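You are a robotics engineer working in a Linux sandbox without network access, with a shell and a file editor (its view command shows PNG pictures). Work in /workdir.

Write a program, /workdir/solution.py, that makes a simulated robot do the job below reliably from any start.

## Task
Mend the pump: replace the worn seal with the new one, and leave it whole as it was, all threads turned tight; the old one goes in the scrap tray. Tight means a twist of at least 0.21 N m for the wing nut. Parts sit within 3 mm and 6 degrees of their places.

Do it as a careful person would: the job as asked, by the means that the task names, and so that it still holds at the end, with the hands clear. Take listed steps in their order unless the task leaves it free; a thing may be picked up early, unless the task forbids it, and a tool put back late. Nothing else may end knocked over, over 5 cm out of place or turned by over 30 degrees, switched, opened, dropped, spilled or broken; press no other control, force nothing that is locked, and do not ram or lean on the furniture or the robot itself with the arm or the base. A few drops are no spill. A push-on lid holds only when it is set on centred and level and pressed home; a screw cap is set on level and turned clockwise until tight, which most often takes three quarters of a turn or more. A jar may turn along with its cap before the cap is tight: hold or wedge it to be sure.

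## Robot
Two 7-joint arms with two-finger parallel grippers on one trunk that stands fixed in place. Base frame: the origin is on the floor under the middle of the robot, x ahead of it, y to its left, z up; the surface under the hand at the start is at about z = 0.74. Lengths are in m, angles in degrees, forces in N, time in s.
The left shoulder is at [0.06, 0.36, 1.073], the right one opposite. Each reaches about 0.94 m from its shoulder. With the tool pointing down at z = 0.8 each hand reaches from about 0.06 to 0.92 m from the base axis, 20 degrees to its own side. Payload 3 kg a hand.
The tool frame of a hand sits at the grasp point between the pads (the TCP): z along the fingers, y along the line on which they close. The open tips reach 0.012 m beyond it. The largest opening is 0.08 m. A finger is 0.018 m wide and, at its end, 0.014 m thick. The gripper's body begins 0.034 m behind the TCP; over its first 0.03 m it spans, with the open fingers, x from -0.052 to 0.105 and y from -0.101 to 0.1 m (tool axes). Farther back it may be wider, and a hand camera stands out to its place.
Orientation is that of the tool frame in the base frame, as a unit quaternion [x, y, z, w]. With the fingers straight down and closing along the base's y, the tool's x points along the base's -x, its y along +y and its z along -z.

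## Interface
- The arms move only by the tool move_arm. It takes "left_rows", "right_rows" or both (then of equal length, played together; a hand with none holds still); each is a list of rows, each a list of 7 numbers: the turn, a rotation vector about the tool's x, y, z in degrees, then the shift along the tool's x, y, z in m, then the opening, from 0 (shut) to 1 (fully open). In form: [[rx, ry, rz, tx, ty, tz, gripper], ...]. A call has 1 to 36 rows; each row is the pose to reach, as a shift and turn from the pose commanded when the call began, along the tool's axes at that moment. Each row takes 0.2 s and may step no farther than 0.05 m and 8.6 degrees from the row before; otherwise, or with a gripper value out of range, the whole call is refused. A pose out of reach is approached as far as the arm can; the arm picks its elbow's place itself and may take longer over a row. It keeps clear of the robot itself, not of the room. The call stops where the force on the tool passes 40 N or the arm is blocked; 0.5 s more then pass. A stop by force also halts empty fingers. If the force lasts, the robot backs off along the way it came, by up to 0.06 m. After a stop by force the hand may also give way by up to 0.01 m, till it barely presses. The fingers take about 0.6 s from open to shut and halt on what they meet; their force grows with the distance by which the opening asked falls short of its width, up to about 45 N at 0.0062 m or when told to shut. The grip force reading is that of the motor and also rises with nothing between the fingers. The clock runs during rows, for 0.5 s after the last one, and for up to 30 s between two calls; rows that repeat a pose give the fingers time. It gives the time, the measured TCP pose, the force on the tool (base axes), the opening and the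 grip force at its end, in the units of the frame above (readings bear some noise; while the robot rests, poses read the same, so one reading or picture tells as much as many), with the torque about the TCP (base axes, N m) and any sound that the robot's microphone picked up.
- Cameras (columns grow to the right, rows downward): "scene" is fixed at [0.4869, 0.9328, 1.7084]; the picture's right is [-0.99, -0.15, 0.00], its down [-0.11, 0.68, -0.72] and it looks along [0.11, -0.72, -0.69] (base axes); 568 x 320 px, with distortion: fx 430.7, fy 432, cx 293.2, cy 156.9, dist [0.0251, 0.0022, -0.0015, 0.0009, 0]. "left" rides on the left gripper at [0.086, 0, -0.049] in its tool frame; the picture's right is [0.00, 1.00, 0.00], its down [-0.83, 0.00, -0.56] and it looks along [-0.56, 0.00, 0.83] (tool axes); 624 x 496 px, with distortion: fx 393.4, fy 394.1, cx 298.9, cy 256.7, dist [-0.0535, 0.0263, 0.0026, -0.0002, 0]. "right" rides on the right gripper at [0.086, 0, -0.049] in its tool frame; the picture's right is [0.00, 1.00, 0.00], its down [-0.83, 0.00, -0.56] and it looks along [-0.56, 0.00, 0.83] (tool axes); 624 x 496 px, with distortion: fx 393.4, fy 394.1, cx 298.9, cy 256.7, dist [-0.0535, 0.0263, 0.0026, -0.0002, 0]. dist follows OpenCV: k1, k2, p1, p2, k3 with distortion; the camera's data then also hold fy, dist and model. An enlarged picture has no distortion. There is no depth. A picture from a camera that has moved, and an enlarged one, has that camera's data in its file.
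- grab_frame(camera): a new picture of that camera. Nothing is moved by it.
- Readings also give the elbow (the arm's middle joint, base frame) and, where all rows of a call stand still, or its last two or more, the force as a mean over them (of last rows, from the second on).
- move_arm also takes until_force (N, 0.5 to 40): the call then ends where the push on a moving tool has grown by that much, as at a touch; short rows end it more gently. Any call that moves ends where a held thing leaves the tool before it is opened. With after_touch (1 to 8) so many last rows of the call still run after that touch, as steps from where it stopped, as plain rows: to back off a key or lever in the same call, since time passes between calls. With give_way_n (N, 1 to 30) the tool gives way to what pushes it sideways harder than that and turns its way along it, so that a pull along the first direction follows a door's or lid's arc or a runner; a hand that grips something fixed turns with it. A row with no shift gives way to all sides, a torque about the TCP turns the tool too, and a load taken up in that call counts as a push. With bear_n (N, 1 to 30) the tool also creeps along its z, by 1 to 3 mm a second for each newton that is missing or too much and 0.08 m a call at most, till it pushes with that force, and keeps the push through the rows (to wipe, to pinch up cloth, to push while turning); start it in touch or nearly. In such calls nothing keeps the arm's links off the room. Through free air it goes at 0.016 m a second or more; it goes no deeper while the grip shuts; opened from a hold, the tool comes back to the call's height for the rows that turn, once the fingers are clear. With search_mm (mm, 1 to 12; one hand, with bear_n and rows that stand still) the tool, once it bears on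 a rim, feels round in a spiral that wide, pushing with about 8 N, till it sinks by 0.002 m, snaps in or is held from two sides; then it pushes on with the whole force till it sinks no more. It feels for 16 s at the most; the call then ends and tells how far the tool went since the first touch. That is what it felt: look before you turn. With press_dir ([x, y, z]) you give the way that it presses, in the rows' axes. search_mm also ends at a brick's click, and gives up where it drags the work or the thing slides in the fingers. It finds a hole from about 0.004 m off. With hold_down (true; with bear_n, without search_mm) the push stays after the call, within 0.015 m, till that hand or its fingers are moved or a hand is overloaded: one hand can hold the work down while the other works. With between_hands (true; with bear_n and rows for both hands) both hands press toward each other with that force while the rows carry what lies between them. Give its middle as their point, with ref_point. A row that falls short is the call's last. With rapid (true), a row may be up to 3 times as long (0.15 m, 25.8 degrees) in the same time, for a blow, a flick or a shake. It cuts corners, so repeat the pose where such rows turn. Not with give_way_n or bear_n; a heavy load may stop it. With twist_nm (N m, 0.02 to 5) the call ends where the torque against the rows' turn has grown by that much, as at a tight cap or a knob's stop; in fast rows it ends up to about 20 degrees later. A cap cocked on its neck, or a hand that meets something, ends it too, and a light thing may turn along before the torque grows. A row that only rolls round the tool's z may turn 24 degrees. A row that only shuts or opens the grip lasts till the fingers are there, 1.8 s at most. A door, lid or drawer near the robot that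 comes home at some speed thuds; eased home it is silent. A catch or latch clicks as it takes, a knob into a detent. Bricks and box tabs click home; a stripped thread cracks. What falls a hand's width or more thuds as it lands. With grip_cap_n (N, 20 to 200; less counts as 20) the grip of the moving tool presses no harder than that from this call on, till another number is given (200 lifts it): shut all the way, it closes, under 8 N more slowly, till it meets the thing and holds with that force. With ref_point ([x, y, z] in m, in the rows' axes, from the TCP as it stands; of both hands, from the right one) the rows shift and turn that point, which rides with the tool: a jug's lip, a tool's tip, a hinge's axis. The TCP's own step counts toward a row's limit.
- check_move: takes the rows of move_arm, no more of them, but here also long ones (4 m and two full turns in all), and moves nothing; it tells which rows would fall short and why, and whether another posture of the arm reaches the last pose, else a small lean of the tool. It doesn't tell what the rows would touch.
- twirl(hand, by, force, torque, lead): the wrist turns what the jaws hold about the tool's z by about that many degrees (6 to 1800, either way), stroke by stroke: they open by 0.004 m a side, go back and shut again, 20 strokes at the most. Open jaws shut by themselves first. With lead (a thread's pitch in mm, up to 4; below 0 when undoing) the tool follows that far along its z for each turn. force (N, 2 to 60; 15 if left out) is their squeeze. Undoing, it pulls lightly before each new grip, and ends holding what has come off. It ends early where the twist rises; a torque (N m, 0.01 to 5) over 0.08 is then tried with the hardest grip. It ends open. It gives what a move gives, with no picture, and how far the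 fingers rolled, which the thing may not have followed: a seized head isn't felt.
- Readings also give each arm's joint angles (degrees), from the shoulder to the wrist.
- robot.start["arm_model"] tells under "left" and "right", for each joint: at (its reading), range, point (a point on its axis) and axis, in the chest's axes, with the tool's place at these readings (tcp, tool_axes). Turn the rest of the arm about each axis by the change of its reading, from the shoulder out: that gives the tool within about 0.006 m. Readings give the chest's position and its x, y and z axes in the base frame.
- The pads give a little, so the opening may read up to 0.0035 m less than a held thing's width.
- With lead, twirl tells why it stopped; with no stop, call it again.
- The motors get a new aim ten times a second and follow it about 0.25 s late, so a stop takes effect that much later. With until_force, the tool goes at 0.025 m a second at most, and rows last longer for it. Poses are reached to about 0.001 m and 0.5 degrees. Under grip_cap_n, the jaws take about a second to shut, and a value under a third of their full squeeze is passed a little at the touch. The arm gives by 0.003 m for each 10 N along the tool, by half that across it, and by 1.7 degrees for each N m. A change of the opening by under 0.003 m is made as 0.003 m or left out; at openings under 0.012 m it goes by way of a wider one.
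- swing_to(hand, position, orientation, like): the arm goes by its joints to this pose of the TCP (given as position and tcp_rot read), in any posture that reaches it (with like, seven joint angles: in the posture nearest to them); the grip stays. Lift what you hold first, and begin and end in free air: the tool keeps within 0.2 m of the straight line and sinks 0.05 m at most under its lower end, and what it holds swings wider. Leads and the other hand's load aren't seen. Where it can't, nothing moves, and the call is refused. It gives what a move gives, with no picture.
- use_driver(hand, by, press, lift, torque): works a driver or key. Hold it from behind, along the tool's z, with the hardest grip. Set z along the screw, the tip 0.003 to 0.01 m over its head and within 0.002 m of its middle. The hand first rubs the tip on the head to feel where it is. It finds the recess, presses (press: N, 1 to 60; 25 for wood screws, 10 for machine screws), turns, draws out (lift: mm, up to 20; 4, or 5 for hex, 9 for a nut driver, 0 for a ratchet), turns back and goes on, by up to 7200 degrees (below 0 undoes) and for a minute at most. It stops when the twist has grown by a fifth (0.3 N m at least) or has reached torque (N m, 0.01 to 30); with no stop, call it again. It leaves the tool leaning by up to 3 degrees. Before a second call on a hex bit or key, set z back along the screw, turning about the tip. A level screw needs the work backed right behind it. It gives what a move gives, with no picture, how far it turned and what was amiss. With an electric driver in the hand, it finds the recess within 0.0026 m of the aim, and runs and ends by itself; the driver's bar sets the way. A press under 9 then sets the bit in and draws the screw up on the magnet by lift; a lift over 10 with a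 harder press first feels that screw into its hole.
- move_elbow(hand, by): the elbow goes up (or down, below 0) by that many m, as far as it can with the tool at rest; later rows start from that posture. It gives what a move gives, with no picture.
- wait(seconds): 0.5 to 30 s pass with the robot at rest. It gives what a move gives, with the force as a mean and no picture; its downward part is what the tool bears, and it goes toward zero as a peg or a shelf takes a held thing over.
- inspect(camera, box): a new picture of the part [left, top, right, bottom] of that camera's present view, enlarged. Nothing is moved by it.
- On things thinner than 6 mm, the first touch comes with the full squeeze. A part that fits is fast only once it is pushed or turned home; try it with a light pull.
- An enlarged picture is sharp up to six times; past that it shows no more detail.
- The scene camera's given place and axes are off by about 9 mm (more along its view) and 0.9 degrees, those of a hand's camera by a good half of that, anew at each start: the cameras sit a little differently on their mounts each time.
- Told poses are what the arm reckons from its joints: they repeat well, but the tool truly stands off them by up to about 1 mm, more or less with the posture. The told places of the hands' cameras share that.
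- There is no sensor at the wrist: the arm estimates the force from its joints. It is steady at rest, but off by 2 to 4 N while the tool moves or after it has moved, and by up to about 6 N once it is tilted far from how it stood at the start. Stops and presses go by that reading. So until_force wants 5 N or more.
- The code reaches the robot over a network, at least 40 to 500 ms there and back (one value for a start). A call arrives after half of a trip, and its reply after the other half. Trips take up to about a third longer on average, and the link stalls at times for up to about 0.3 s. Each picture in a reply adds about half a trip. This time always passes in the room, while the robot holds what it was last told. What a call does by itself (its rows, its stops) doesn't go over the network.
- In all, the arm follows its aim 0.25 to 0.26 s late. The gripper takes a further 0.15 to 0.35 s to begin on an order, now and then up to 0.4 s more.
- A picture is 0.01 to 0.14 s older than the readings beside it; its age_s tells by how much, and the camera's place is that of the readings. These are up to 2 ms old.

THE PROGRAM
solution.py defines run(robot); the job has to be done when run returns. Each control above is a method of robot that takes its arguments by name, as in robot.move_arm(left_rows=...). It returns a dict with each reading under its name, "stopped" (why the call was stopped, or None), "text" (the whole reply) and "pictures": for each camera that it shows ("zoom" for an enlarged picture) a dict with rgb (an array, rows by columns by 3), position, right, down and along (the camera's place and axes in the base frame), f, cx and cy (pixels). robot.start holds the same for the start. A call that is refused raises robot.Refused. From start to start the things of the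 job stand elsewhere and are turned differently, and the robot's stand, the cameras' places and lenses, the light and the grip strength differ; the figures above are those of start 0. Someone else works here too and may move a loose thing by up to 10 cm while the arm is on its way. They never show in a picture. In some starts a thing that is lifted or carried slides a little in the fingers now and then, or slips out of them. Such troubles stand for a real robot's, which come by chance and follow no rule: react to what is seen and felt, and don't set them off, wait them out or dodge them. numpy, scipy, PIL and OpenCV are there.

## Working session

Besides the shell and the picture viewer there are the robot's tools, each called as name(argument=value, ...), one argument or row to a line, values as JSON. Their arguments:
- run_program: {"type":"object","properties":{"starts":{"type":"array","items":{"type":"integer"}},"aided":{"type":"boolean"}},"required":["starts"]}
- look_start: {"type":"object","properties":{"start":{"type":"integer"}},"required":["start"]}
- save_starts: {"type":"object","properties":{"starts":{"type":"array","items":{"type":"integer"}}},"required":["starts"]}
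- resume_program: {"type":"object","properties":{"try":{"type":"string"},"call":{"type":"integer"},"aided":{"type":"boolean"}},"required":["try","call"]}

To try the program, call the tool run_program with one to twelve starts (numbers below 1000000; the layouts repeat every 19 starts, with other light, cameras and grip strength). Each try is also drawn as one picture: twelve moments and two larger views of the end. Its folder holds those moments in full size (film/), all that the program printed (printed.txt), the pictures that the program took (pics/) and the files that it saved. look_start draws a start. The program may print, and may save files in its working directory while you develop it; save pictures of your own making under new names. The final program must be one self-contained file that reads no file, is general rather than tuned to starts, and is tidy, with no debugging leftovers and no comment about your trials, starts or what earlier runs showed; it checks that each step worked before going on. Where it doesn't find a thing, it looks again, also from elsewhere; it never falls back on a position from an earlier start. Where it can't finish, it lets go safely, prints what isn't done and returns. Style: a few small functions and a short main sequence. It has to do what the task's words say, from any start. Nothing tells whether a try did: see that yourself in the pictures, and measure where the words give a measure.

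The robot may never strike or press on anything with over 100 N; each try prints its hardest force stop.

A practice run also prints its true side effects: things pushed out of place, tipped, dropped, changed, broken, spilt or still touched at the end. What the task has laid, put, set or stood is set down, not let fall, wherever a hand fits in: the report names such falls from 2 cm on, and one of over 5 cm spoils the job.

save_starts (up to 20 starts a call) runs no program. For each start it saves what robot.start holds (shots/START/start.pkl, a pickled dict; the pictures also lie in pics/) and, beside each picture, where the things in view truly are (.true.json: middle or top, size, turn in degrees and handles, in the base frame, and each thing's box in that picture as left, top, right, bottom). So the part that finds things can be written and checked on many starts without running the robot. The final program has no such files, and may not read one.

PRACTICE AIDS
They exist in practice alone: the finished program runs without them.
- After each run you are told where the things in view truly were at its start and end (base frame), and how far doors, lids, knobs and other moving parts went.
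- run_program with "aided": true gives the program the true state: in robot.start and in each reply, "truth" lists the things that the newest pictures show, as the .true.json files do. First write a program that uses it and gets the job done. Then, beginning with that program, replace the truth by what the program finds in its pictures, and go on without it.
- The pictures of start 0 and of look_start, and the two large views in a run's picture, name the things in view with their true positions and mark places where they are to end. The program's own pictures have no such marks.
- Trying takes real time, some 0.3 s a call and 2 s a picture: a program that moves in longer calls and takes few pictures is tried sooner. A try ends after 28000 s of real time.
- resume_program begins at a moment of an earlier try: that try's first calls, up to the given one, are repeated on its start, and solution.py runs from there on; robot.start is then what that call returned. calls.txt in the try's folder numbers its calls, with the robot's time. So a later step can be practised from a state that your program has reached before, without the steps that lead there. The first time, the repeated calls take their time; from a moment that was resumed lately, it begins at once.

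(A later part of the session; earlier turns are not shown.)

```bash
cd /workdir/dev; ls; cat build.sh; wc -l p*.py; cat p1_vision.py
```

```text
ba.py
build.sh
d1.py
d2.py
dims.py
e1.py
held.py
inj.py
lib.py
mont.py
mounts.pkl
old
old1
p1_vision.py
p2_arm.py
p3_bench.py
p4_job.py
p9_log.py
replay.py
resume.sh
spots.py
t1.py
t2.py
t3.py
t4.py
t5.py
t6.py
t7.py
t_ends.py
t_ends2.py
t_ends3.py
t_ends4.py
t_flip.py
t_hard.py
t_held.py
tape.py
vis0.py
x1.py
x2.py
x3.py
x4.py
#!/bin/bash
cd /workdir/dev; cat p1_vision.py p2_arm.py p3_bench.py p4_job.py "$@" > ../solution.py; python3 -m pyflakes ../solution.py 2>/dev/null; python3 -c "exec(open('/workdir/solution.py').read()); make_things()"; wc -l ../solution.py
  431 p1_vision.py
  185 p2_arm.py
  310 p3_bench.py
  351 p4_job.py
  124 p9_log.py
 1401 total
"""Replace the worn seal of a small pump.

Every thing on the bench is a set of convex solids. Their edges are fitted to the pictures of the
hand cameras, and the same solids tell where a hand has room. The hand cameras are calibrated on
the pump. Shapes are given in mm, everything else in m and degrees.
"""
from contextlib import suppress
from dataclasses import dataclass, replace
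from itertools import islice, product

import cv2
import numpy as np
from scipy.optimize import least_squares
from scipy.spatial import ConvexHull
from scipy.spatial.transform import Rotation

HOVER = 0.05    # from this far back a hand looks at what it is about to take
PITCH = 0.001   # of the studs' thread
THREAD = 0.0065  # how far a wing nut rises before it is free
TIGHT = 0.55    # the rise of the wrist's twist at which a nut is tight, with room for the error of that reading
SEEN = 0.42     # the agreement of outline and picture from which a thing counts as seen


class Trouble(Exception):
    """A step did not work."""


class Lost(Trouble):
    """A thing cannot be found."""


# Geometry

def frame(place=(0, 0, 0), turn=(0, 0, 0)):
    """A 4x4 pose from a place and a rotation vector."""
    pose = np.eye(4)
    pose[:3, :3] = Rotation.from_rotvec(turn, degrees=True).as_matrix()
    pose[:3, 3] = place
    return pose


def upright(x=0.0, y=0.0, z=0.0, yaw=0.0):
    return frame((x, y, z), (0, 0, yaw))


def carry(pose, points):
    return np.asarray(points) @ pose[:3, :3].T + pose[:3, 3]


def between(a, b):
    """Pose b in the frame of pose a."""
    return np.linalg.inv(a) @ b


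def nudged(pose, shift=(0, 0, 0), turn=(0, 0, 0)):
    """A pose shifted, and turned on the spot, along the axes of the base."""
    return frame(pose[:3, 3] + shift, turn) @ frame(-pose[:3, 3]) @ pose


def turn_of(pose):
    return Rotation.from_matrix(pose[:3, :3]).as_rotvec(degrees=True)


def yaw_of(pose):
    return np.degrees(np.arctan2(pose[1, 0], pose[0, 0]))


def tilt_of(pose):
    return np.degrees(np.arccos(np.clip(pose[2, 2], -1, 1)))


def grid(span, step):
    """Level shifts that cover a square."""
    ticks = np.arange(-round(span / step), round(span / step) + 1) * step
    return np.stack(np.meshgrid(ticks, ticks, 0.0), axis=-1).reshape(-1, 3)


def ring(radius, z, x=0.0, y=0.0, sides=32):
    angle = np.arange(sides) * 2 * np.pi / sides
    return np.c_[x + radius * np.cos(angle), y + radius * np.sin(angle), np.full(sides, z)]


def oblong(x, y, radius, z):
    """The rim of a rectangle with round corners."""
    rim = carry(upright(yaw=9), ring(radius, z, sides=20))
    return rim + np.sign(rim) * (x - radius, y - radius, 0)


def lathe(*profile, **where):
    return np.vstack([ring(radius, z, **where) for radius, z in profile])


def box(xs, ys, zs):
    return np.array(list(product(xs, ys, zs)), float)


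class Shape:
    """Convex solids and the rims of holes in them, with points along their edges. Ragged solids have none."""

    def __init__(self, solids, rims=(), spacing=1.0, ragged=()):
        hulls = [ConvexHull(np.asarray(solid) / 1000) for solid in (*solids, *ragged)]
        self.faces = [np.unique(hull.equations.round(7), axis=0) for hull in hulls]
        self.tops = {hull.max_bound[2] for hull in hulls}
        self.corners = np.vstack([hull.points for hull in hulls])
        self.middle = (self.corners.min(axis=0) + self.corners.max(axis=0)) / 2
        self.radius = np.linalg.norm(self.corners - self.middle, axis=1).max()
        edges = [edge for hull in hulls[:len(solids)] for edge in self.hull_edges(hull)]
        for rim in rims:
            edges += [(a, b, (0, 0, 1), (0, 0, -1), True) for a, b in zip(rim / 1000, np.roll(rim, 1, 0) / 1000)]
        rows = []
        for a, b, left, right, sharp in edges:
            length = np.linalg.norm(b - a)
            count = max(1, round(length * 1000 / spacing))
            rows += [[*(a + (b - a) * (k + 0.5) / count), *(b - a) / length, *left, *right, sharp]
                     for k in range(count)]
        self.edges = np.array(rows)
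        self.skin = np.vstack([self.edges[::len(rows) // 400 + 1, :3], *(solid / 1000 for solid in ragged)])

    @staticmethod
    def hull_edges(hull):
        for i, neighbours in enumerate(hull.neighbors):
            for k, j in enumerate(neighbours):
                left, right = hull.equations[i, :3], hull.equations[j, :3]
                if i < j and left @ right < 0.9999:
                    a, b = hull.points[np.delete(hull.simplices[i], k)]
                    yield a, b, left, right, left @ right < 0.85

    def distance(self, points):
        """How far points lie outside the solids, at least."""
        return np.min([(points @ faces[:, :3].T + faces[:, 3]).max(axis=-1) for faces in self.faces], axis=0)

    def passage(self, points, ways, margin):
        """What share of their ways points go before they have left the solids behind for good."""
        share = np.zeros(len(points))
        for faces in self.faces:
            change = ways @ faces[:, :3].T + 1e-12
            cross = (margin - points @ faces[:, :3].T - faces[:, 3]) / change
            enter, leave = np.where(change < 0, cross, 0).max(axis=1), np.where(change > 0, cross, 1).min(axis=1)
            share = np.maximum(share, leave * (enter < leave))
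        return share

    def hides(self, points, eye):
        return self.passage(points, eye - points, -0.0001) > 0

    def outline(self, eye):
        """The edge points that show from a place, and the directions of their edges."""
        points, along, left, right, sharp = np.split(self.edges, [3, 6, 9, 12], axis=1)
        left, right = ((eye - points) * left).sum(axis=1) > 0, ((eye - points) * right).sum(axis=1) > 0
        shown = (left != right) | (left & (sharp[:, 0] > 0))
        shown[shown] = ~self.hides(points[shown], eye)
        return points[shown], along[shown]


# The things

STUDS = [(51 * np.cos(angle), 51 * np.sin(angle)) for angle in np.radians([115, -115, 0])]
JIG = ([box((-71.5, 71.5), (-71.5, 71.5), (0, 5.5)), lathe((54, 5.5), (54, 14)), lathe((37.6, 41), (37.6, 52)),
        lathe((4.5, 49), (4.5, 81), sides=12), lathe((3.5, 81), (3.5, 91), sides=12)]
       + [lathe((8.6, 42), (8.6, 52), x=x, y=y, sides=20) for x, y in STUDS]
       + [lathe((2.8, 52), (2.8, 88), x=x, y=y, sides=10) for x, y in STUDS])
CASING = ([lathe((37.8, 0), (37.8, 24.5), (36.3, 26)), lathe((17, 26), (17, 56)), lathe((18.5, 56), (18.5, 62)),
           lathe((10.7, -30), (10.7, -57.7), sides=20)[:, ::-1] + (0, 0, 12)]
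          + [lathe((8.3, 0), (8.3, 26.3), x=x, y=y, sides=20) for x, y in STUDS])
WING = np.array([(x, y, z) for y in (-1.4, 1.4) for x, z in
                 [(5.2, 1.5), (9, 1.5), (14.5, 8.5), (14.5, 14.7), (13, 17), (9, 17), (7, 14.7), (5.2, 8.5)]])
WALLS = [np.vstack([box((-46, 46), (36, 39), (0,)), box((-46, 46), (41, 44), (19.8,))]),
         np.vstack([box((47, 50), (-35, 35), (0,)), box((52, 54.8), (-35, 35), (19.8,))])]

WHOLE_PUMP = Shape(JIG + [solid + (0, 0, 52) for solid in CASING]
                   + [lathe((6.6, 78), (6.6, 87), x=x, y=y, sides=16) for x, y in STUDS], [ring(11.8, 114)], 2.5)
BARE_PUMP = Shape(JIG, [ring(12, 52)], 2.5, [lathe((30, 14), (30, 41), sides=16)])
COVER = Shape(CASING, [ring(11.8, 62)] + [ring(3.5, 26.3, x, y, 12) for x, y in STUDS], 2)
NUT = Shape([lathe((6.6, 0), (6.6, 9), sides=24), WING, WING * (-1, 1, 1)],
            [ring(3.3, z, sides=24) for z in (0, 9)], 0.6)
RETAINER = Shape([lathe((9, 0), (9, 11.9), (7.6, 13))], [ring(4.9, 0), ring(9, 8.7)])
BORE = [ring(5.35, z, sides=6) for z in (0, 18)]
IMPELLER = Shape([lathe((22, 3), (22, 6)), lathe((9.5, 6), (9.5, 17.5))], [*BORE, ring(22, 0)],
                 ragged=[lathe((29, 0), (29, 5.3))])
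HEXAGON = Shape([], BORE, 0.3, [lathe((9.5, 0), (9.5, 17.5)), lathe((29, 0), (29, 5.3))])
SEAL = Shape([lathe((11, 0), (12, 1), (12, 5)), lathe((12, 10.6), (12, 14))], [ring(6.2, 0), ring(5.3, 14)],
             ragged=[lathe((11.3, 5), (11.3, 10.6))])
TRAY = Shape([], [oblong(55, 44.2, 11, 20), oblong(50.3, 39.5, 6, 0)], 3,
             [*WALLS, *(wall * (-1, -1, 1) for wall in WALLS), box((-47, 47), (-36, 36), (0, 4))])
LEAFLET = Shape([np.vstack([box((0, 193), (-210, 210), (0,)), box((141,), (-210, 210), (265,))])], spacing=8)

# Weights of log red, green and blue, and a constant, by which a colour is told from the bench's
BLUE, NOT_BLUE, RED, PALE = (-1, 0, 1, -0.45), (1, 0, -1, 0.45), (1, -1, 0, -0.45), (-1, 0, 1, -0.18)


@dataclass(eq=False)
class Thing:
    name: str
    shape: Shape
    symmetry: int = 0         # the least turn that leaves it as it was; 0 where it is round
    tint: tuple = ()          # its colour, where that matters
    patch: tuple = ()         # points of it that have this colour
    seat: np.ndarray = None   # its pose in the pump's frame
    grip: float = 0.0         # the height of the TCP over its foot when it is held
    width: float = 0.0        # the finger gap then
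    play: float = 0.011       # how much wider the fingers open around it
    falls: tuple = ()         # the tilt and roll of each way in which it may lie after a fall
    rights: float = 35        # let go at a smaller tilt than this, it tips onto its foot
    pose: np.ndarray = None

    @property
    def opening(self):
        return self.width + self.play

    @property
    def middle(self):
        return carry(self.pose, self.shape.middle)

    @property
    def bottom(self):
        return carry(self.pose, self.shape.corners)[:, 2].min()

    def distance(self, points):
        return self.shape.distance(carry(np.linalg.inv(self.pose), points))

    def hides(self, points, eye):
        inward = np.linalg.inv(self.pose)
        return self.shape.hides(carry(inward, points), carry(inward, eye))

    def attitudes(self, askew):
        """Its poses at the origin: those in which it rests on level ground, or those in which it leans on something."""
        slants = product(range(15, 180, 30), range(0, self.symmetry or 1, 45))
        for tilt, roll in slants if askew else ((0, 0), *self.falls):
            pose = frame(turn=(tilt, 0, 0)) @ upright(yaw=roll)
            pose[:3, 3] -= (*carry(pose, self.shape.middle * (0, 0, 1))[:2], replace(self, pose=pose).bottom)
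            half = 180 if tilt % 180 else self.symmetry // 2
            yield from (upright(yaw=yaw_of(self.pose) + turn) @ pose for turn in range(-half, half + 1, 10 + 5 * askew))


def make_things():
    seal = dict(patch=ring(9, 13, sides=6), seat=upright(z=0.049), grip=0.0165, width=0.0223, falls=[(90, 0)])
    things = [
        Thing('pump', BARE_PUMP, 360, BLUE, ring(28, 78, sides=8)),
        Thing('leaflet', LEAFLET, 120, PALE, box((70,), (-120, -40, 40, 120), (130,))),
        Thing('tray', TRAY, 180, RED, ring(25, 12, sides=6)),
        Thing('casing', COVER, 360, BLUE, ring(28, 26, sides=8), upright(z=0.052), 0.050, 0.033),
        Thing('retainer', RETAINER, seat=upright(z=0.082), grip=0.0145, width=0.0167, falls=[(90, 0), (180, 0)]),
        Thing('impeller', IMPELLER, 60, seat=upright(z=0.063), grip=0.0215, width=0.0182,
              falls=[(15, 0), (180, 0)], rights=78),
        Thing('worn seal', SEAL, tint=NOT_BLUE, **seal),
        Thing('new seal', SEAL, tint=BLUE, **seal)]
    things += [Thing(f'wing nut {n + 1}', NUT, 180, seat=upright(x / 1000, y / 1000, 0.078), grip=0.014, width=0.011,
                     play=0.0055, falls=[(90, 20), (90, -20), (120, 0), (180, 0)]) for n, (x, y) in enumerate(STUDS)]
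    return {thing.name: thing for thing in things}


# Seeing

class View:
    """An enlarged picture, with the correction of its camera's place and the things that block it."""

    def __init__(self, picture, mount=np.eye(4), blockers=()):
        self.told = frame(picture['position'], Rotation.from_matrix(
            np.c_[picture['right'], picture['down'], picture['along']]).as_rotvec(degrees=True))
        self.mount, self.blockers = mount, [replace(thing) for thing in blockers]
        self.f, self.centre = picture['f'], np.array([picture['cx'], picture['cy']])
        self.log = np.log(np.asarray(picture['rgb'], np.float32) + 12)

    def eye(self, pose=np.eye(4)):
        return between(pose, self.told @ self.mount)[:3, 3]

    def project(self, points, pose=np.eye(4)):
        seen = carry(between(self.told @ self.mount, pose), points)
        return self.centre + self.f * seen[..., :2] / np.maximum(seen[..., 2:], 0.01)

    def scale(self, shape, pose):
        """Pixels to a metre at a thing."""
        return self.f / max(0.03, carry(between(self.told @ self.mount, pose), shape.middle)[2])

    def shows(self, points, pose=np.eye(4)):
        pixels = self.project(points, pose)
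        shown = np.all((pixels > 3) & (pixels < np.array(self.log.shape[1::-1]) - 4), axis=-1)
        for other in self.blockers:
            shown[shown] = ~other.hides(carry(pose, points[shown]), self.eye())
        return shown

    def tinted(self, thing, wood, shifts=np.zeros((1, 3))):
        """For each shift of a thing, whether the picture has its colour there."""
        colours = sample(self.log, self.project(carry(thing.pose, thing.patch / 1000) + shifts[:, None]))
        return np.median((colours - wood) @ thing.tint[:3], axis=1) + thing.tint[3] > 0

    def busy(self, points):
        """Whether the picture has edges of several directions at points, as wood grain has not."""
        corners = sum(cv2.cornerMinEigenVal(plane, 7) for plane in cv2.split(cv2.GaussianBlur(self.log, (0, 0), 1)))
        return sample(cv2.dilate(corners, np.ones((9, 9)))[..., None], self.project(points))[..., 0] > 0.05 ** 2

    def outline(self, shape, pose):
        """A shape's edge points with their pixels and the normals of the edges there."""
        points, along = shape.outline(self.eye(pose))
        pixels = self.project(points, pose)
        step = self.project(points + 1e-4 * along, pose) - pixels
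        return points, pixels, step[:, ::-1] * (1, -1) / (np.linalg.norm(step, axis=1, keepdims=True) + 1e-9)

    def directions(self, blur):
        """For each pixel the doubled angle of its edge, as a vector that is short where there is none."""
        image = cv2.GaussianBlur(self.log, (0, 0), max(1.0, blur))
        dy, dx = (slope * max(1.0, blur) for slope in np.gradient(image, axis=(0, 1)))
        field = np.dstack([(dx * dx - dy * dy).sum(axis=2), (2 * dx * dy).sum(axis=2)])
        return field / ((dx * dx + dy * dy).sum(axis=2, keepdims=True) + 0.003)

    def match(self, shape, pose, reach):
        """Pair a shape's edge points with edges of the picture within reach."""
        points, pixels, normals = self.outline(shape, pose)
        shown = self.shows(points, pose)
        points, pixels, normals = points[shown], pixels[shown], normals[shown]
        reach = max(2.0, reach * self.scale(shape, pose))
        blur, offsets = max(0.8, reach / 8), np.linspace(-reach, reach, 33)
        image = cv2.GaussianBlur(self.log, (0, 0), blur)
        ahead, behind = (sample(image, pixels[:, None] + (offsets[:, None] + shift) * normals[:, None])
                         for shift in (blur, -blur))
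        contrast = np.linalg.norm(ahead - behind, axis=2)
        inner = contrast[:, 1:-1]
        strength = ((inner >= contrast[:, :-2]) & (inner > contrast[:, 2:])) * inner / (inner + 0.15)
        each, best = np.arange(len(points)), (strength * np.exp(-1.5 * (offsets[1:-1] / reach) ** 2)).argmax(axis=1)
        before, at, after = (contrast[each, best + k] for k in range(3))
        fine = np.clip(0.5 * (before - after) / np.minimum(before - 2 * at + after, -1e-6), -1, 1)
        targets = pixels + (offsets[best + 1] + fine * reach / 16)[:, None] * normals
        return points, targets, normals, strength[each, best]

    def agreement(self, shape, pose):
        """How well the picture's edges run along those of a shape: 0 by chance, 1 at best."""
        points, pixels, normals = self.outline(shape, pose)
        shown = self.shows(points, pose)
        field = self.directions(0.00015 * self.scale(shape, pose))
        return (sample(field, pixels[shown]) * doubled(normals[shown])).sum() / max(shown.sum(), 0.4 * len(shown), 1)


def sample(image, pixels):
    flat = np.asarray(pixels, np.float32).reshape(-1, 1, 2)
    parts = [cv2.remap(image, flat[k:k + 30000], None, cv2.INTER_LINEAR, borderMode=cv2.BORDER_REPLICATE)
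             for k in range(0, len(flat), 30000)]
    return np.concatenate(parts or [image[:0, :1]]).reshape(*np.shape(pixels)[:-1], image.shape[2])


def doubled(normals):
    return np.c_[normals[:, 0] ** 2 - normals[:, 1] ** 2, 2 * normals[:, 0] * normals[:, 1]]


def agreement(views, thing):
    return np.mean([view.agreement(thing.shape, thing.pose) for view in views])


def best_pose(view, shape, poses, shifts, step):
    """Of some poses, each moved by all shifts, the one whose outline suits a picture best, with its score."""
    field = view.directions(0.6 * step * view.scale(shape, poses[0]))
    field = np.pad(field[1:-1, 1:-1], ((1, 1), (1, 1), (0, 0)))
    tiles = np.round(shifts / 0.1) @ (1, 1000, 0)
    best = (0.0, poses[0])
    for tile, pose in product(np.unique(tiles), poses):
        some = shifts[tiles == tile]
        points, _, normals = view.outline(shape, frame(some.mean(axis=0)) @ pose)
        stride = len(points) // max(70, 150000 // len(shifts)) + 1
        pixels = view.project(carry(pose, points[::stride]) + some[:, None])
        scores = (sample(field, pixels) * doubled(normals[::stride])).sum(axis=2).mean(axis=1)
        if scores.max() > best[0]:
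            best = (scores.max(), frame(some[scores.argmax()]) @ pose)
    return best


def search(view, thing, span, wood=None):
    """The best pose within span of where a thing is thought to be. With the bench's colour given, its own counts."""
    step = min(thing.shape.radius / 14, span / 8)
    shifts = grid(span, step)
    if wood is not None:
        shifts = shifts[view.tinted(thing, wood, shifts)]
        shifts = shifts[view.shows(thing.middle + shifts)]
    turns = np.arange(-thing.symmetry / 2, thing.symmetry / 2 + 1, 5)
    return best_pose(view, thing.shape, [nudged(thing.pose, turn=(0, 0, turn)) for turn in turns], shifts, step)


def adjust(views, shape, matches, pose, reach, free, calibrate):
    """Move a pose along its free axes, and the camera on its mount if asked, till matched edges meet."""
    mount, sizes = views[0].mount, [view.scale(shape, pose) * reach / 4 for view in views]

    def apply(steps):
        change = np.zeros(6)
        change[list(free)] = steps[:len(free)]
        for view in views if calibrate else ():
            view.mount = mount @ frame(steps[-6:-3] / 1000, steps[-3:])
        return nudged(pose, change[:3] / 1000, change[3:])

    def misfit(steps):
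        moved = apply(steps)
        errors = np.concatenate([((view.project(points, moved) - targets) * normals).sum(axis=1) / size
                                 for view, size, (points, targets, normals, _) in zip(views, sizes, matches)])
        weights = np.concatenate([match[3] for match in matches])
        return np.r_[weights * np.sign(errors) * np.sqrt(np.log1p(errors ** 2)), 0.02 * steps]

    return apply(least_squares(misfit, np.zeros(len(free) + 6 * calibrate), max_nfev=15, diff_step=1e-4).x)


def fit(views, shape, pose, reach, free=(0, 1, 5), calibrate=False):
    """Draw a pose onto the edges in the pictures, from a first reach down to a quarter of it."""
    for share in (1, 0.7, 0.5, 0.35, 0.25):
        matches = [view.match(shape, pose, reach * share) for view in views]
        pose = adjust(views, shape, matches, pose, reach * share, free, calibrate)
    return pose


def evidence(views, thing):
    """How strongly pictures speak for a pose, each allowed a little shift. Many edges count for more than few."""
    poses = [fit([view], thing.shape, thing.pose, 0.001) for view in views]
    return sum(view.agreement(thing.shape, pose) * np.sqrt(len(view.outline(thing.shape, pose)[0]))
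               for view, pose in zip(views, poses))


def triangulate(views, thing, span, reach, free, calibrate=False):
    """Find a thing in each of several pictures, and fit one pose to them all."""
    starts = [search(view, replace(thing, symmetry=min(30, thing.symmetry)), span)[1] for view in views]
    matches = [view.match(thing.shape, start, reach) for view, start in zip(views, starts)]
    pose = adjust(views, thing.shape, matches, thing.pose, 5 * reach, free, calibrate)
    return fit(views, thing.shape, pose, reach, free, calibrate)


def refine(view, thing, pose, free):
    """Fit a thing's place along some axes, and its turn where that shows. Gives the agreement and the pose."""
    turn = (5,) if thing.symmetry or 40 < tilt_of(pose) < 140 else ()
    pose = fit([view], thing.shape, pose, thing.shape.radius / 12, free + turn)
    if thing.shape is IMPELLER:
        pose = pose @ upright(yaw=yaw_of(between(pose, fit([view], HEXAGON, pose, 0.001))))
    return view.agreement(thing.shape, pose), pose


def spot(view, thing, span, wood=None):
    """How well a thing shows within span of where it is thought to be, and its pose there."""
    starts = (search(view, thing, span, wood)[1], thing.pose)
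    return max((refine(view, thing, start, (0, 1)) for start in starts[:1 + (wood is None)]), key=lambda find: find[0])
```

```bash
cd /workdir/dev; cat p2_arm.py
```

```text
# Moving. An aim is x, y, z of the TCP, the tool's lean about x and y, and its yaw.

DOWN = frame(turn=(0, 180, 0))
TIP = 0.0125
PALM = Shape([np.vstack([box((-22, 22), (-100, 100), (-34,)), box((-33, 33), (-102, 102), (-50, -100))]),
              box((-52, -25), (-18, 18), (-34, -80)), box((68, 105), (-18, 18), (-34, -75)),
              box((30, 70), (-6, 6), (-55, -90)), lathe((55, -100), (65, -260), sides=8)], spacing=8)
FINGER = Shape([np.vstack([box((-9, 9), (0, 14), (12,)), box((-10, 10), (0, 20.5), (-12,))]),
                np.vstack([box((-10, 10), (7, 20.5), (-12,)), box((-11, 11), (12, 26.5), (-34,))])], spacing=3)


def tool_pose(aim):
    return frame(aim[:3], (aim[3], aim[4], 0)) @ upright(yaw=aim[5]) @ DOWN


def aim_of(pose, near):
    """The aim for a tool pose, with the yaw that is nearest to a given one."""
    axis = np.cross((0, 0, -1), pose[:3, 2])
    lean = axis / (np.linalg.norm(axis) + 1e-12) * np.degrees(np.arccos(np.clip(-pose[2, 2], -1, 1)))
    yaw = yaw_of(frame(turn=-lean) @ pose @ DOWN)
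    return np.array([*pose[:3, 3], *lean[:2], near + (yaw - near + 180) % 360 - 180])


def leaning(yaw, lean):
    """The tool leaning about the line on which the fingers close. With a lean above 0 the camera goes up."""
    return upright(yaw=yaw) @ frame(turn=(0, lean, 0)) @ DOWN


def dip(lean):
    """How far the fingers reach below the TCP."""
    return TIP * np.cos(np.radians(lean)) + 0.009 * abs(np.sin(np.radians(lean)))


def shifted(aim, x=0.0, y=0.0, z=0.0, yaw=0.0):
    return np.asarray(aim) + (x, y, z, 0, 0, yaw)


def backed(aim, distance):
    return shifted(aim, *(-distance * tool_pose(aim)[:3, 2]))


def line(start, end, step=0.04, turn=7.0):
    """Evenly spaced aims after start, up to end."""
    change = end - start
    count = max(np.linalg.norm(change[:3]) / step, (np.linalg.norm(change[3:5]) + abs(change[5])) / turn, 1)
    return list(np.linspace(start, end, int(np.ceil(count - 1e-6)) + 1)[1:])


class Arm:
    def __init__(self, robot, side):
        self.robot, self.side, self.reply = robot, side, robot.start
        self.sign = 1 if side == 'left' else -1
        self.aim, self.opening = aim_of(self.pose(), 0), 0.08
        self.home = np.array([0.36, 0.42 * self.sign, 1.08, 0, 0, 0])
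        self.shoulder = robot.start['chest position'] + np.array(robot.start['arm_model'][side]['point'][1])
        self.lens, self.mount = View(robot.start['pictures'][side]), np.eye(4)
        self.lens.told = between(self.pose(), self.lens.told)
        self.load, self.hold, self.least_gap = None, None, 0.0

    def read(self, what):
        return np.array(self.reply[f'{self.side}_{what}'], float)

    def pose(self):
        return frame(self.read('position'), Rotation.from_quat(self.read('tcp_rot')).as_rotvec(degrees=True))

    def aim_for(self, pose):
        return aim_of(pose, -60 * self.sign)

    def reaches(self, aim):
        """Whether the upper arm and forearm span the way to the wrist, and the wrist can bend and turn so far."""
        axis = tool_pose(aim)[:3, 2]
        way = aim[:3] - 0.207 * axis - self.shoulder
        along, across = way @ axis, np.linalg.norm(np.cross(way, axis)) - 0.088
        span = np.hypot(along, across)
        if not 0.25 < span < 0.709:
            return False
        bend = np.degrees(np.arctan2(across, along) - np.arccos((span ** 2 + 0.0476) / (0.786 * span)))
        return bend > -13 and -200 <= aim[5] * self.sign <= 80

    def pieces(self, aim, opening):
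        tool = tool_pose(aim)
        pieces = [Thing('palm', PALM, pose=tool)]
        if self.load:
            pieces.append(replace(self.load, pose=tool @ self.hold))
        return pieces + [Thing('finger', FINGER, pose=tool @ upright(yaw=turn) @ upright(y=opening / 2))
                         for turn in (0, 180)]

    def call(self, control, **arguments):
        """Use a control that moves the arm. Tells whether it ran to its end, and checks that the load is still held."""
        try:
            self.reply = getattr(self.robot, control)(**arguments)
        except self.robot.Refused as refusal:
            self.aim = self.aim_for(self.pose())
            raise Trouble(f'the {self.side} arm refused a move: {refusal}') from None
        if self.reply['stopped']:
            self.aim = self.aim_for(self.pose())
        if self.load and self.opening == 0 and self.read('finger_gap') < self.least_gap:
            thing = self.load
            thing.pose = self.pose() @ self.hold
            self.let_go(thing)
            raise Trouble(f'the {thing.name} left the fingers')
        return not self.reply['stopped']

    def rows(self, steps):
        """Pairs of aim and opening, as the robot takes them."""
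        rows, turn = [], np.zeros(3)
        for aim, opening in steps:
            change = between(tool_pose(self.aim), tool_pose(aim))
            before, turn = turn, turn_of(change)
            if np.linalg.norm(turn - before) > 180:
                turn -= 360 * turn / np.linalg.norm(turn)
            rows.append([float(value) for value in (*turn, *change[:3, 3], min(1, opening / 0.08))])
        return {f'{self.side}_rows': rows}

    def play(self, steps, **guards):
        """Go through pairs of aim and opening. Tells whether the arm got to the end of them."""
        for first in range(0, len(steps), 36):
            rows = self.rows(steps[first:first + 36])
            self.aim, self.opening = steps[first:first + 36][-1]
            if not self.call('move_arm', **rows, **guards):
                return False
        return True

    def move(self, *aims, opening=None, step=0.04, turn=7.0, **guards):
        opening = self.opening if opening is None else opening
        aims = [self.aim, *map(np.array, aims)]
        path = [aim for start, end in zip(aims, aims[1:]) for aim in line(start, end, step, turn)]
        return self.play([(aim, opening) for aim in path + aims[-1:]], **guards)

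    def go(self, *aims, **how):
        """Move through free air, and check that the hand arrives."""
        if not self.move(*aims, **how) or np.linalg.norm(self.read('position') - self.aim[:3]) > 0.006:
            self.aim = self.aim_for(self.pose())
            raise Trouble(f'the {self.side} hand did not get to its aim: {self.reply["stopped"] or "out of reach"}')

    def settle(self, aim, like=None):
        """Go to an aim, and be rid of the drift that stops leave in the commanded pose. Joint angles may be given."""
        self.go(aim)
        turn = Rotation.from_matrix(tool_pose(aim)[:3, :3]).as_quat()
        self.call('swing_to', hand=self.side, position=aim[:3].tolist(), orientation=turn.tolist(),
                  like=list(like or self.reply[f'{self.side}_joint angles']))

    def lower(self, aim, force=8):
        """Move slowly to an aim. Tells whether the way was free; a touch counts when it is felt twice."""
        return any(self.move(aim, step=0.003, until_force=force) for _ in range(2))

    def grip(self, opening):
        self.play([(self.aim, opening)] * 2)
        return float(self.read('finger_gap'))

    def let_go(self, thing):
        self.load = None
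        self.grip(max(self.read('finger_gap'), thing.width) + thing.play)
        self.move(backed(self.aim, HOVER))

    def look(self, point=None, radius=None, blockers=()):
        """An enlarged picture of a ball around a point, or of all that the camera sees."""
        size = np.array(self.lens.log.shape[1::-1])
        middle = half = size / 2
        if point is not None:
            point = carry(np.linalg.inv(self.pose()), point)
            self.lens.mount = self.mount
            distance = np.linalg.norm(point - self.lens.eye())
            half = half * np.clip(1.15 * self.lens.f * radius / distance / half[1], 1 / 6, 1)
            middle = np.clip(self.lens.project(point), half, size - half)
        corners = [int(value) for value in (*(middle - half), *(middle + half))]
        picture = self.robot.inspect(camera=self.side, box=corners)['pictures']['zoom']
        _, *own = self.pieces(self.aim_for(self.pose()), self.read('finger_gap'))
        view = View(picture, self.mount, [*blockers, *own])
        view.told[:3, 3] = (self.pose() @ self.lens.told)[:3, 3]
        return view

    def check_hold(self):
        """See how the load sits: it may have turned as the fingers shut, or slid in them since."""
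        thing, tool = self.load, self.pose()
        view = self.look(carry(tool @ self.hold, thing.shape.middle), thing.shape.radius + 0.006)
        view.told = between(tool, view.told)
        view.blockers = [replace(finger, pose=between(tool, finger.pose)) for finger in view.blockers[-2:]]
        slides = box((0,), np.linspace(-0.001, 0.001, 5), np.linspace(-0.002, 0.008, 21))
        seen, hold = refine(view, thing, best_pose(view, thing.shape, [self.hold], slides, 0.0005)[1], (1, 2))
        if seen < SEEN - 0.07:
            raise Trouble(f'the {thing.name} sits askew in the fingers')
        self.hold = hold
```

```bash
cd /workdir/dev; cat p3_bench.py
```

```text
# The bench: where things are, and where a hand has room

class Bench:
    def __init__(self, robot):
        self.left, self.right = Arm(robot, 'left'), Arm(robot, 'right')
        self.things = make_things()
        self.pump = self.things['pump']
        self.height, self.wood, self.views, self.misses = 0.74, None, [], []

    def partner(self, arm):
        return self.right if arm is self.left else self.left

    def others(self, *but):
        but = (*but, self.left.load, self.right.load)
        return [thing for thing in self.things.values() if thing.pose is not None and thing not in but]

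    def seat(self, part):
        return self.pump.pose @ part.seat

    def on_pump(self, part):
        """Whether a part is on its shaft or stud, at whatever height."""
        offset = between(self.seat(part), part.pose)
        return np.linalg.norm(offset[:2, 3]) < 0.004 and offset[2, 3] > -0.004 and tilt_of(offset) < 20

    def stands(self, thing):
        return tilt_of(thing.pose) < 1 and abs(thing.pose[2, 3] - self.height) < 0.001

    def room(self, arm, aim, opening, *but):
        """The least distance from a hand and its load to the things, and from its body to the bench."""
        least = min(0.02, carry(tool_pose(aim), PALM.corners)[:, 2].min() - self.height)
        for a, b in product(arm.pieces(aim, opening), self.others(*but)):
            if b.distance(a.middle) - a.shape.radius < least and a.distance(b.middle) - b.shape.radius < least:
                least = min(least, *(d.distance(carry(c.pose, c.shape.skin)).min() for c, d in ((a, b), (b, a))))
        return least

    def raised(self, arm, aim, opening):
        """An aim, raised till the hand and its load pass over the bench and all things."""
        pieces = arm.pieces(aim, opening)
        lift = max(0, self.height + 0.015 - min(piece.bottom for piece in pieces))
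        for a, b in product(pieces, self.others()):
            if np.linalg.norm((a.middle - b.middle)[:2]) < a.shape.radius + b.shape.radius + 0.02:
                for c, d, way in ((a, b, 0.4), (b, a, -0.4)):
                    points = carry(between(d.pose, c.pose), c.shape.skin)
                    lift = max(lift, 0.4 * d.shape.passage(points, way * d.pose[2:3, :3], 0.01).max())
        return shifted(aim, z=lift)

    def travel(self, arm, aim, opening=None):
        """Go to an aim over whatever is in the way: an empty hand high, a load low and gently."""
        other = self.partner(arm)
        if aim is not arm.home and np.abs(other.aim - other.home).max() > 0.01:
            self.travel(other, other.home)
        if aim is not arm.home and not arm.load and abs(arm.read('joint angles')[2]) > 45:
            self.travel(arm, arm.home)  # the upper arm has twisted by and by
            arm.settle(arm.home, arm.robot.start[f'{arm.side}_joint angles'])
        gap = max(arm.read('finger_gap'), opening or 0)
        path = np.array([arm.aim, *line(arm.aim, aim, 0.025 if arm.load else 0.04)])
        path[:, 2] = self.height + arm.load.grip + 0.025 if arm.load else np.maximum(path[:, 2], self.height + 0.08)
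        heights = np.pad([self.raised(arm, place, gap)[2] for place in path], 1, mode='edge')
        path[:, 2] = np.max([heights[:-2], heights[1:-1], heights[2:]], axis=0)
        arm.go(*path, aim, opening=opening, step=0.025 if arm.load else 0.048)

    def sight(self, arm, thing, span=0.008):
        """Whether a thing shows near where it is thought to be. If so, its pose is brought up to date."""
        seen, pose = spot(arm.look(thing.middle, thing.shape.radius + span, self.others(thing)), thing, span)
        if seen > SEEN:
            thing.pose = pose
        return seen > SEEN


# Looking for a thing that has fallen or was moved

def resting_places(bench, thing, span):
    """Where within span a thing may have come to rest, on the bench or on other things, the nearest first."""
    level = (*thing.pose[:2, 3], bench.height) + grid(span, 0.006)
    places = [level]
    for other in bench.others(thing):
        near = level[np.linalg.norm((level - other.middle)[:, :2], axis=1) < other.shape.radius]
        for top in other.shape.tops:
            above = near + (0, 0, other.pose[2, 3] + top - bench.height)
            places.append(above[other.distance(above - (0, 0, 0.001)) < 0])
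    places = np.vstack(places)
    places = places[places[:, 0] > 0.28]
    for other in bench.others(thing):
        places = places[other.distance(places + (0, 0, 0.004)) > 0.002]
    if thing.seat is not None:
        places = np.vstack([places, carry(bench.seat(thing), box((0,), (0,), np.arange(0, 0.04, 0.003)))])
    return places[np.argsort(np.linalg.norm((places - thing.middle)[:, :2], axis=1))]


def lookout(bench, arm, thing, side, height):
    """Bring a hand to where its camera looks at a thing from one side, or as near to that as it gets."""
    yaw = side * arm.sign
    aim = np.array([*carry(upright(*thing.middle[:2], bench.height, yaw), (0.05 - height / 2, 0, height)), 0, 0, yaw])
    while not arm.reaches(aim) or bench.room(arm, aim, 0.08) < 0.02:
        aim[:3] += 0.05 * (arm.home[:3] - aim[:3])
    bench.travel(arm, aim, 0.08)


def scan(bench, arm, thing, span, askew):
    """Look closely at each spot in view that is not bare wood. Gives the likeliest finds with their pictures."""
    shape, others, finds = thing.shape, bench.others(thing), []
    view, places, step = arm.look(blockers=others), resting_places(bench, thing, span), shape.radius / 14
    big = shape.radius > 0.04
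    places = places[view.tinted(replace(thing, pose=np.eye(4)), bench.wood, places) if big
                    else view.busy(places + shape.middle)]
    places = places[view.shows(places[:, None] + ring(0.007, shape.middle[2] * 2, sides=4)).sum(axis=1) > 1]
    while len(places):
        near = np.linalg.norm(places - places[0], axis=1) < 0.04
        middle, tile, places = places[near].mean(axis=0), places[near], places[~near]
        view = arm.look(middle + shape.middle, 0.03 + shape.radius, others)
        shifts = (tile[:, None] - middle + grid(0.0022, step)).reshape(-1, 3)
        _, pose = best_pose(view, shape, [frame(middle) @ pose for pose in thing.attitudes(askew)], shifts, step)
        pose = fit([view], shape, fit([view], shape, pose, 1.5 * step), step, (0, 1, 3, 4, 5))
        finds.append((view.agreement(shape, pose), replace(thing, pose=pose), view))
    return [find[1:] for find in sorted(finds, key=lambda find: -find[0])[:4] if find[0] > SEEN - 0.05]


def confirm(bench, arm, thing, find, view, side):
    """Check a find from another side, also for which end is up. If it holds, the thing gets its pose."""
    lookout(bench, arm, find, side, 0.19)
    views = [view, arm.look(find.middle, find.shape.radius + 0.015, bench.others(thing))]
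    ends = [find.pose, find.pose @ frame((0, 0, 2 * find.shape.middle[2]), (180, 0, 0))]
    fits = [replace(find, pose=triangulate(views, replace(find, pose=pose), 0.012, find.shape.radius / 12, range(6)))
            for pose in ends]
    find = max(fits, key=lambda each: evidence(views, each))
    if (agreement(views, find) < SEEN or min(agreement([each], find) for each in views) < SEEN - 0.1
            or find.bottom < bench.height - 0.004
            or thing.tint and not any(each.tinted(find, bench.wood) for each in views)
            or any(other.shape is find.shape and other.distance(find.middle) < 0.004 for other in bench.others(thing))):
        return False
    level = tilt_of(find.pose) < 8 and abs(find.pose[2, 3] - bench.height) < 0.002
    thing.pose = upright(*find.pose[:2, 3], bench.height, yaw_of(find.pose)) if level else find.pose
    return True


def hunt(bench, thing):
    """Look for a thing from all sides: near where it was last, farther off, lying askew, and all over the bench."""
    sides = (0, -90, 75, -180)
    looks = [(thing.pose, side, *how) for how in ((0.12, False), (0.3, False), (0.15, True)) for side in sides]
    spread = [upright(x, bench.pump.pose[1, 3] + y) for x, y in product((0.42, 0.7), (-0.5, -0.25, 0, 0.25))]
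    looks += [(centre, side, 0.16, False) for side in sides[:2] for centre in spread]
    for centre, side, span, askew in looks:
        arm, thing.pose = bench.left if centre[1, 3] > -0.1 else bench.right, centre
        lookout(bench, arm, thing, side, 0.25)
        for find, view in scan(bench, arm, thing, span, askew):
            for other_side in sorted(sides, key=lambda each: abs(each - side))[1:3]:
                if confirm(bench, arm, thing, find, view, other_side):
                    return
    raise Lost(f'the {thing.name} is nowhere to be seen')


# Picking up and setting down. Ways of doing so have a cost; one by which a thing is left lying costs this much:

LYING = 400
LEANS = (-25, -12, 0, 10, 20, 30, 40, 50)

# The leans at which a hand can let go of a thing, each with the level that the bench may then have at most
STANCES = [(leaning(0, lean), min(-dip(lean) - 0.001, carry(leaning(0, lean), PALM.corners)[:, 2].min() - 0.003))
           for lean in (*LEANS, 60, 70, 80)]


def cheapest(bench, choices, *but):
    """Of choices of cost, arm, aim and opening, the cheapest that is in reach, has room and has not failed before."""
    fine, least = [], np.inf
    for cost, arm, aim, opening in sorted(choices, key=lambda choice: choice[0]):
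        if cost < least and arm.reaches(aim) and arm.reaches(backed(aim, HOVER)):
            rooms = np.array([bench.room(arm, backed(aim, back), opening, *but) for back in (0, 0.01, 0.03, HOVER)])
            cost += 4000 * np.maximum(0, 0.012 - rooms).sum()
            cost += 100 * sum(np.all(np.abs(aim - miss) < (0.01, 0.01, 0.01, 5, 5, 25)) for miss in bench.misses)
            if rooms.min() > 0.001 and cost < least:
                fine, least = [arm, aim, opening], cost
    return fine


def releases(thing, hold):
    """Tool poses at which to let go of a thing at the origin, each with its cost.

    It should stand, or tip onto its foot, or else lie on its side, and it should not have to fall far.
    """
    for tool, floor in STANCES:
        held = replace(thing, pose=tool @ hold)
        tilt, fall = tilt_of(held.pose), max(0, held.bottom - floor)
        cost = 3 * tilt if tilt < thing.rights else LYING + 3 * abs(tilt - 88)
        yield cost + 5000 * fall, upright(*-held.pose[:2, 3], fall - held.bottom) @ tool


def grasps(thing):
    """Tool poses at which the fingers can shut on a thing, each with its cost and the opening that it needs.

    They take it about its middle or, at a cost and where it does not taper, by its top.
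    """
    tilt, corners = tilt_of(thing.pose), carry(thing.pose, thing.shape.corners)
    lying = 40 < tilt < 140
    yaw = np.degrees(np.arctan2(thing.pose[1, 2], thing.pose[0, 2])) if lying else yaw_of(thing.pose)
    deep = (*thing.middle[:2], max(thing.bottom + 0.002, thing.middle[2] - TIP))
    if tilt < 40:
        deep = carry(thing.pose, (0, 0, thing.grip - 0.008)) - (0, 0, TIP - 0.008)
    top = corners[corners[:, 2] > corners[:, 2].max() - 0.008]
    shallow = (*(top.min(axis=0) + top.max(axis=0))[:2] / 2, top[:, 2].max() - 0.008)
    for tips, turn, lean in product((deep, shallow), range(0, 360, 15), LEANS):
        tool = frame(tips) @ upright(z=dip(lean)) @ leaning(yaw + turn, lean)
        hold, (x, y, z) = between(tool, thing.pose), carry(np.linalg.inv(tool), corners).T
        width, below = (2 * np.abs(y[(z < end) & (np.abs(x) < 0.015)]).max(initial=0) for end in (TIP, TIP + 0.003))
        if tips is deep or below < width + 0.002:
            cost = 40 * (lean != 0) + 80 * (tips is shallow) + min(cost for cost, _ in releases(thing, hold))
            cost += 2 * tilt_of(hold @ DOWN) * (tilt < 40) + 200 * (turn % 180 > 0) * (lying or thing.shape is NUT)
            yield cost, tool, max(width, thing.width * (tips is deep)) + 0.009


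def choose_grasp(bench, thing, first):
    """An arm, the first if it can, with an aim and opening at which it sees a thing and takes it best."""
    choices, others, top = [], bench.others(thing), thing.middle + ring(0.006, thing.shape.middle[2], sides=4)
    for arm, (cost, tool, opening) in product((first, bench.partner(first)), grasps(thing)):
        aim, eye = arm.aim_for(tool), carry(tool, arm.lens.eye() - (0, 0, HOVER))
        if arm.reaches(aim) and opening < 0.08 and all(other.hides(top, eye).sum() < 2 for other in others):
            choices.append((cost + abs(aim[5] + 20 * arm.sign) / 10 + 150 * (arm is not first), arm, aim, opening))
    choice = cheapest(bench, choices, thing)
    if not choice:
        raise Trouble(f'no hand can get at the {thing.name}')
    return choice


def take(bench, thing, arm, aim, opening):
    """Look at a thing from just short of an aim, and shut the fingers on it. Tells whether they hold it as usual."""
    hold = between(tool_pose(aim), thing.pose)
    bench.misses.append(aim)
    bench.travel(arm, backed(aim, HOVER), opening)
    if not bench.sight(arm, thing):
        raise Trouble(f'the {thing.name} is not where it was')
    aim = aim_of(thing.pose @ np.linalg.inv(hold), aim[5])
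    arm.settle(backed(aim, 0.022))
    gap = arm.grip(0) if arm.lower(aim) or arm.aim[2] < aim[2] + 0.002 else 0
    usual = abs(gap - thing.width) < 0.002
    if not usual and (gap < 0.0015 or bench.on_pump(thing)):
        arm.let_go(thing)
        raise Trouble(f'the fingers missed the {thing.name}')
    arm.load, arm.hold, arm.least_gap = thing, hold, 0.6 * min(gap, thing.width)
    bench.misses.clear()
    return usual


def free_places(bench, arm, then):
    """Places on bare bench with room all round and in an arm's reach: first the near ones with a free way there."""
    shape, places = arm.load.shape, bench.pump.pose[:3, 3] + grid(0.3, 0.02)
    for other in bench.others():
        tall = max(*other.shape.tops, *shape.tops) > 0.04
        places = places[other.distance(places + (0, 0, 0.003)) > (0.085 if tall else 0.035) + shape.radius]
    costs = np.linalg.norm(places[:, :2] - (max(0.52, arm.aim[0] - 0.1), arm.aim[1]), axis=1)
    for other in bench.others(bench.pump):
        ways = np.linspace(arm.aim[:2], places[:, :2], 20) - other.middle[:2]
        costs += 0.1 * (np.linalg.norm(ways, axis=2).min(axis=0) < min(other.shape.radius, 0.07) + shape.radius)
    for place in places[np.argsort(costs)]:
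        rim = place + ring(shape.radius + 0.02, 0)
        tints = (sample(view.log, view.project(rim)) - bench.wood for view in bench.views if view.shows(rim).all())
        reached = (then.reaches(np.array([*place + spare, 0, 0, 0])) for spare in ((0.03, 0, 0.015), (-0.04, 0, 0.1)))
        if all(reached) and any(np.quantile(np.ptp(tint, axis=1), 0.9) < 0.3 for tint in tints):
            yield place


def landings(arm):
    """Aims at which to let go of a load at the origin, with their costs. If it lies, it should point ahead."""
    for (cost, tool), turn in product(releases(arm.load, arm.hold), range(-180, 81, 20)):
        tool = upright(yaw=turn * arm.sign) @ tool
        yield cost + abs(turn + 20) / 10 + 50 * (1 - (tool @ arm.hold)[0, 2]) * (cost >= LYING), arm.aim_for(tool)


def set_down(bench, arm, places, *but):
    """Carry a load to the first of some places that the hand can get to, leave it there and see how it rests."""
    thing, options = arm.load, list(landings(arm))
    opening = arm.read('finger_gap') + thing.play
    for limit, place in product((LYING, np.inf), islice(places, 60)):
        choices = [(cost, arm, shifted(aim, *place), opening) for cost, aim in options if cost < limit]
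        choice = cheapest(bench, choices, *but)
        if choice:
            break
    else:
        raise Trouble(f'there is no place for the {thing.name}')
    aim = choice[1]
    bench.travel(arm, shifted(aim, z=0.018))
    landed = arm.lower(shifted(aim, z=-0.0005), 14 if thing.shape is COVER else 7)
    pose = arm.pose() @ arm.hold
    thing.pose = upright(*pose[:2, 3], place[2], yaw_of(pose))
    landed = tilt_of(pose) < 8 and (landed or arm.aim[2] < aim[2] + 0.005)
    arm.let_go(thing)
    if not (landed and bench.sight(arm, thing)):
        hunt(bench, thing)


def park(bench, arm, then):
    set_down(bench, arm, free_places(bench, arm, then))


def pick(bench, thing, first):
    """Lift a thing from wherever it is. Gives the arm, and whether it holds the thing squarely."""
    arm, aim, opening = choose_grasp(bench, thing, first)
    square = take(bench, thing, arm, aim, opening) and bench.stands(thing) and np.abs(aim[3:5]).max() < 1
    arm.go(backed(arm.aim, 0.025), step=0.015)
    return arm, square


def fetch(bench, arm, thing, squarely=True):
    """Get a thing into a hand. If it has toppled, or is hard to get at, it is first stood on bare bench."""
    for _ in range(8):
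        taker, square = pick(bench, thing, arm)
        if taker is arm and (square or not squarely):
            return
        park(bench, taker, arm)
    raise Trouble(f'the {thing.name} cannot be taken as needed')
```

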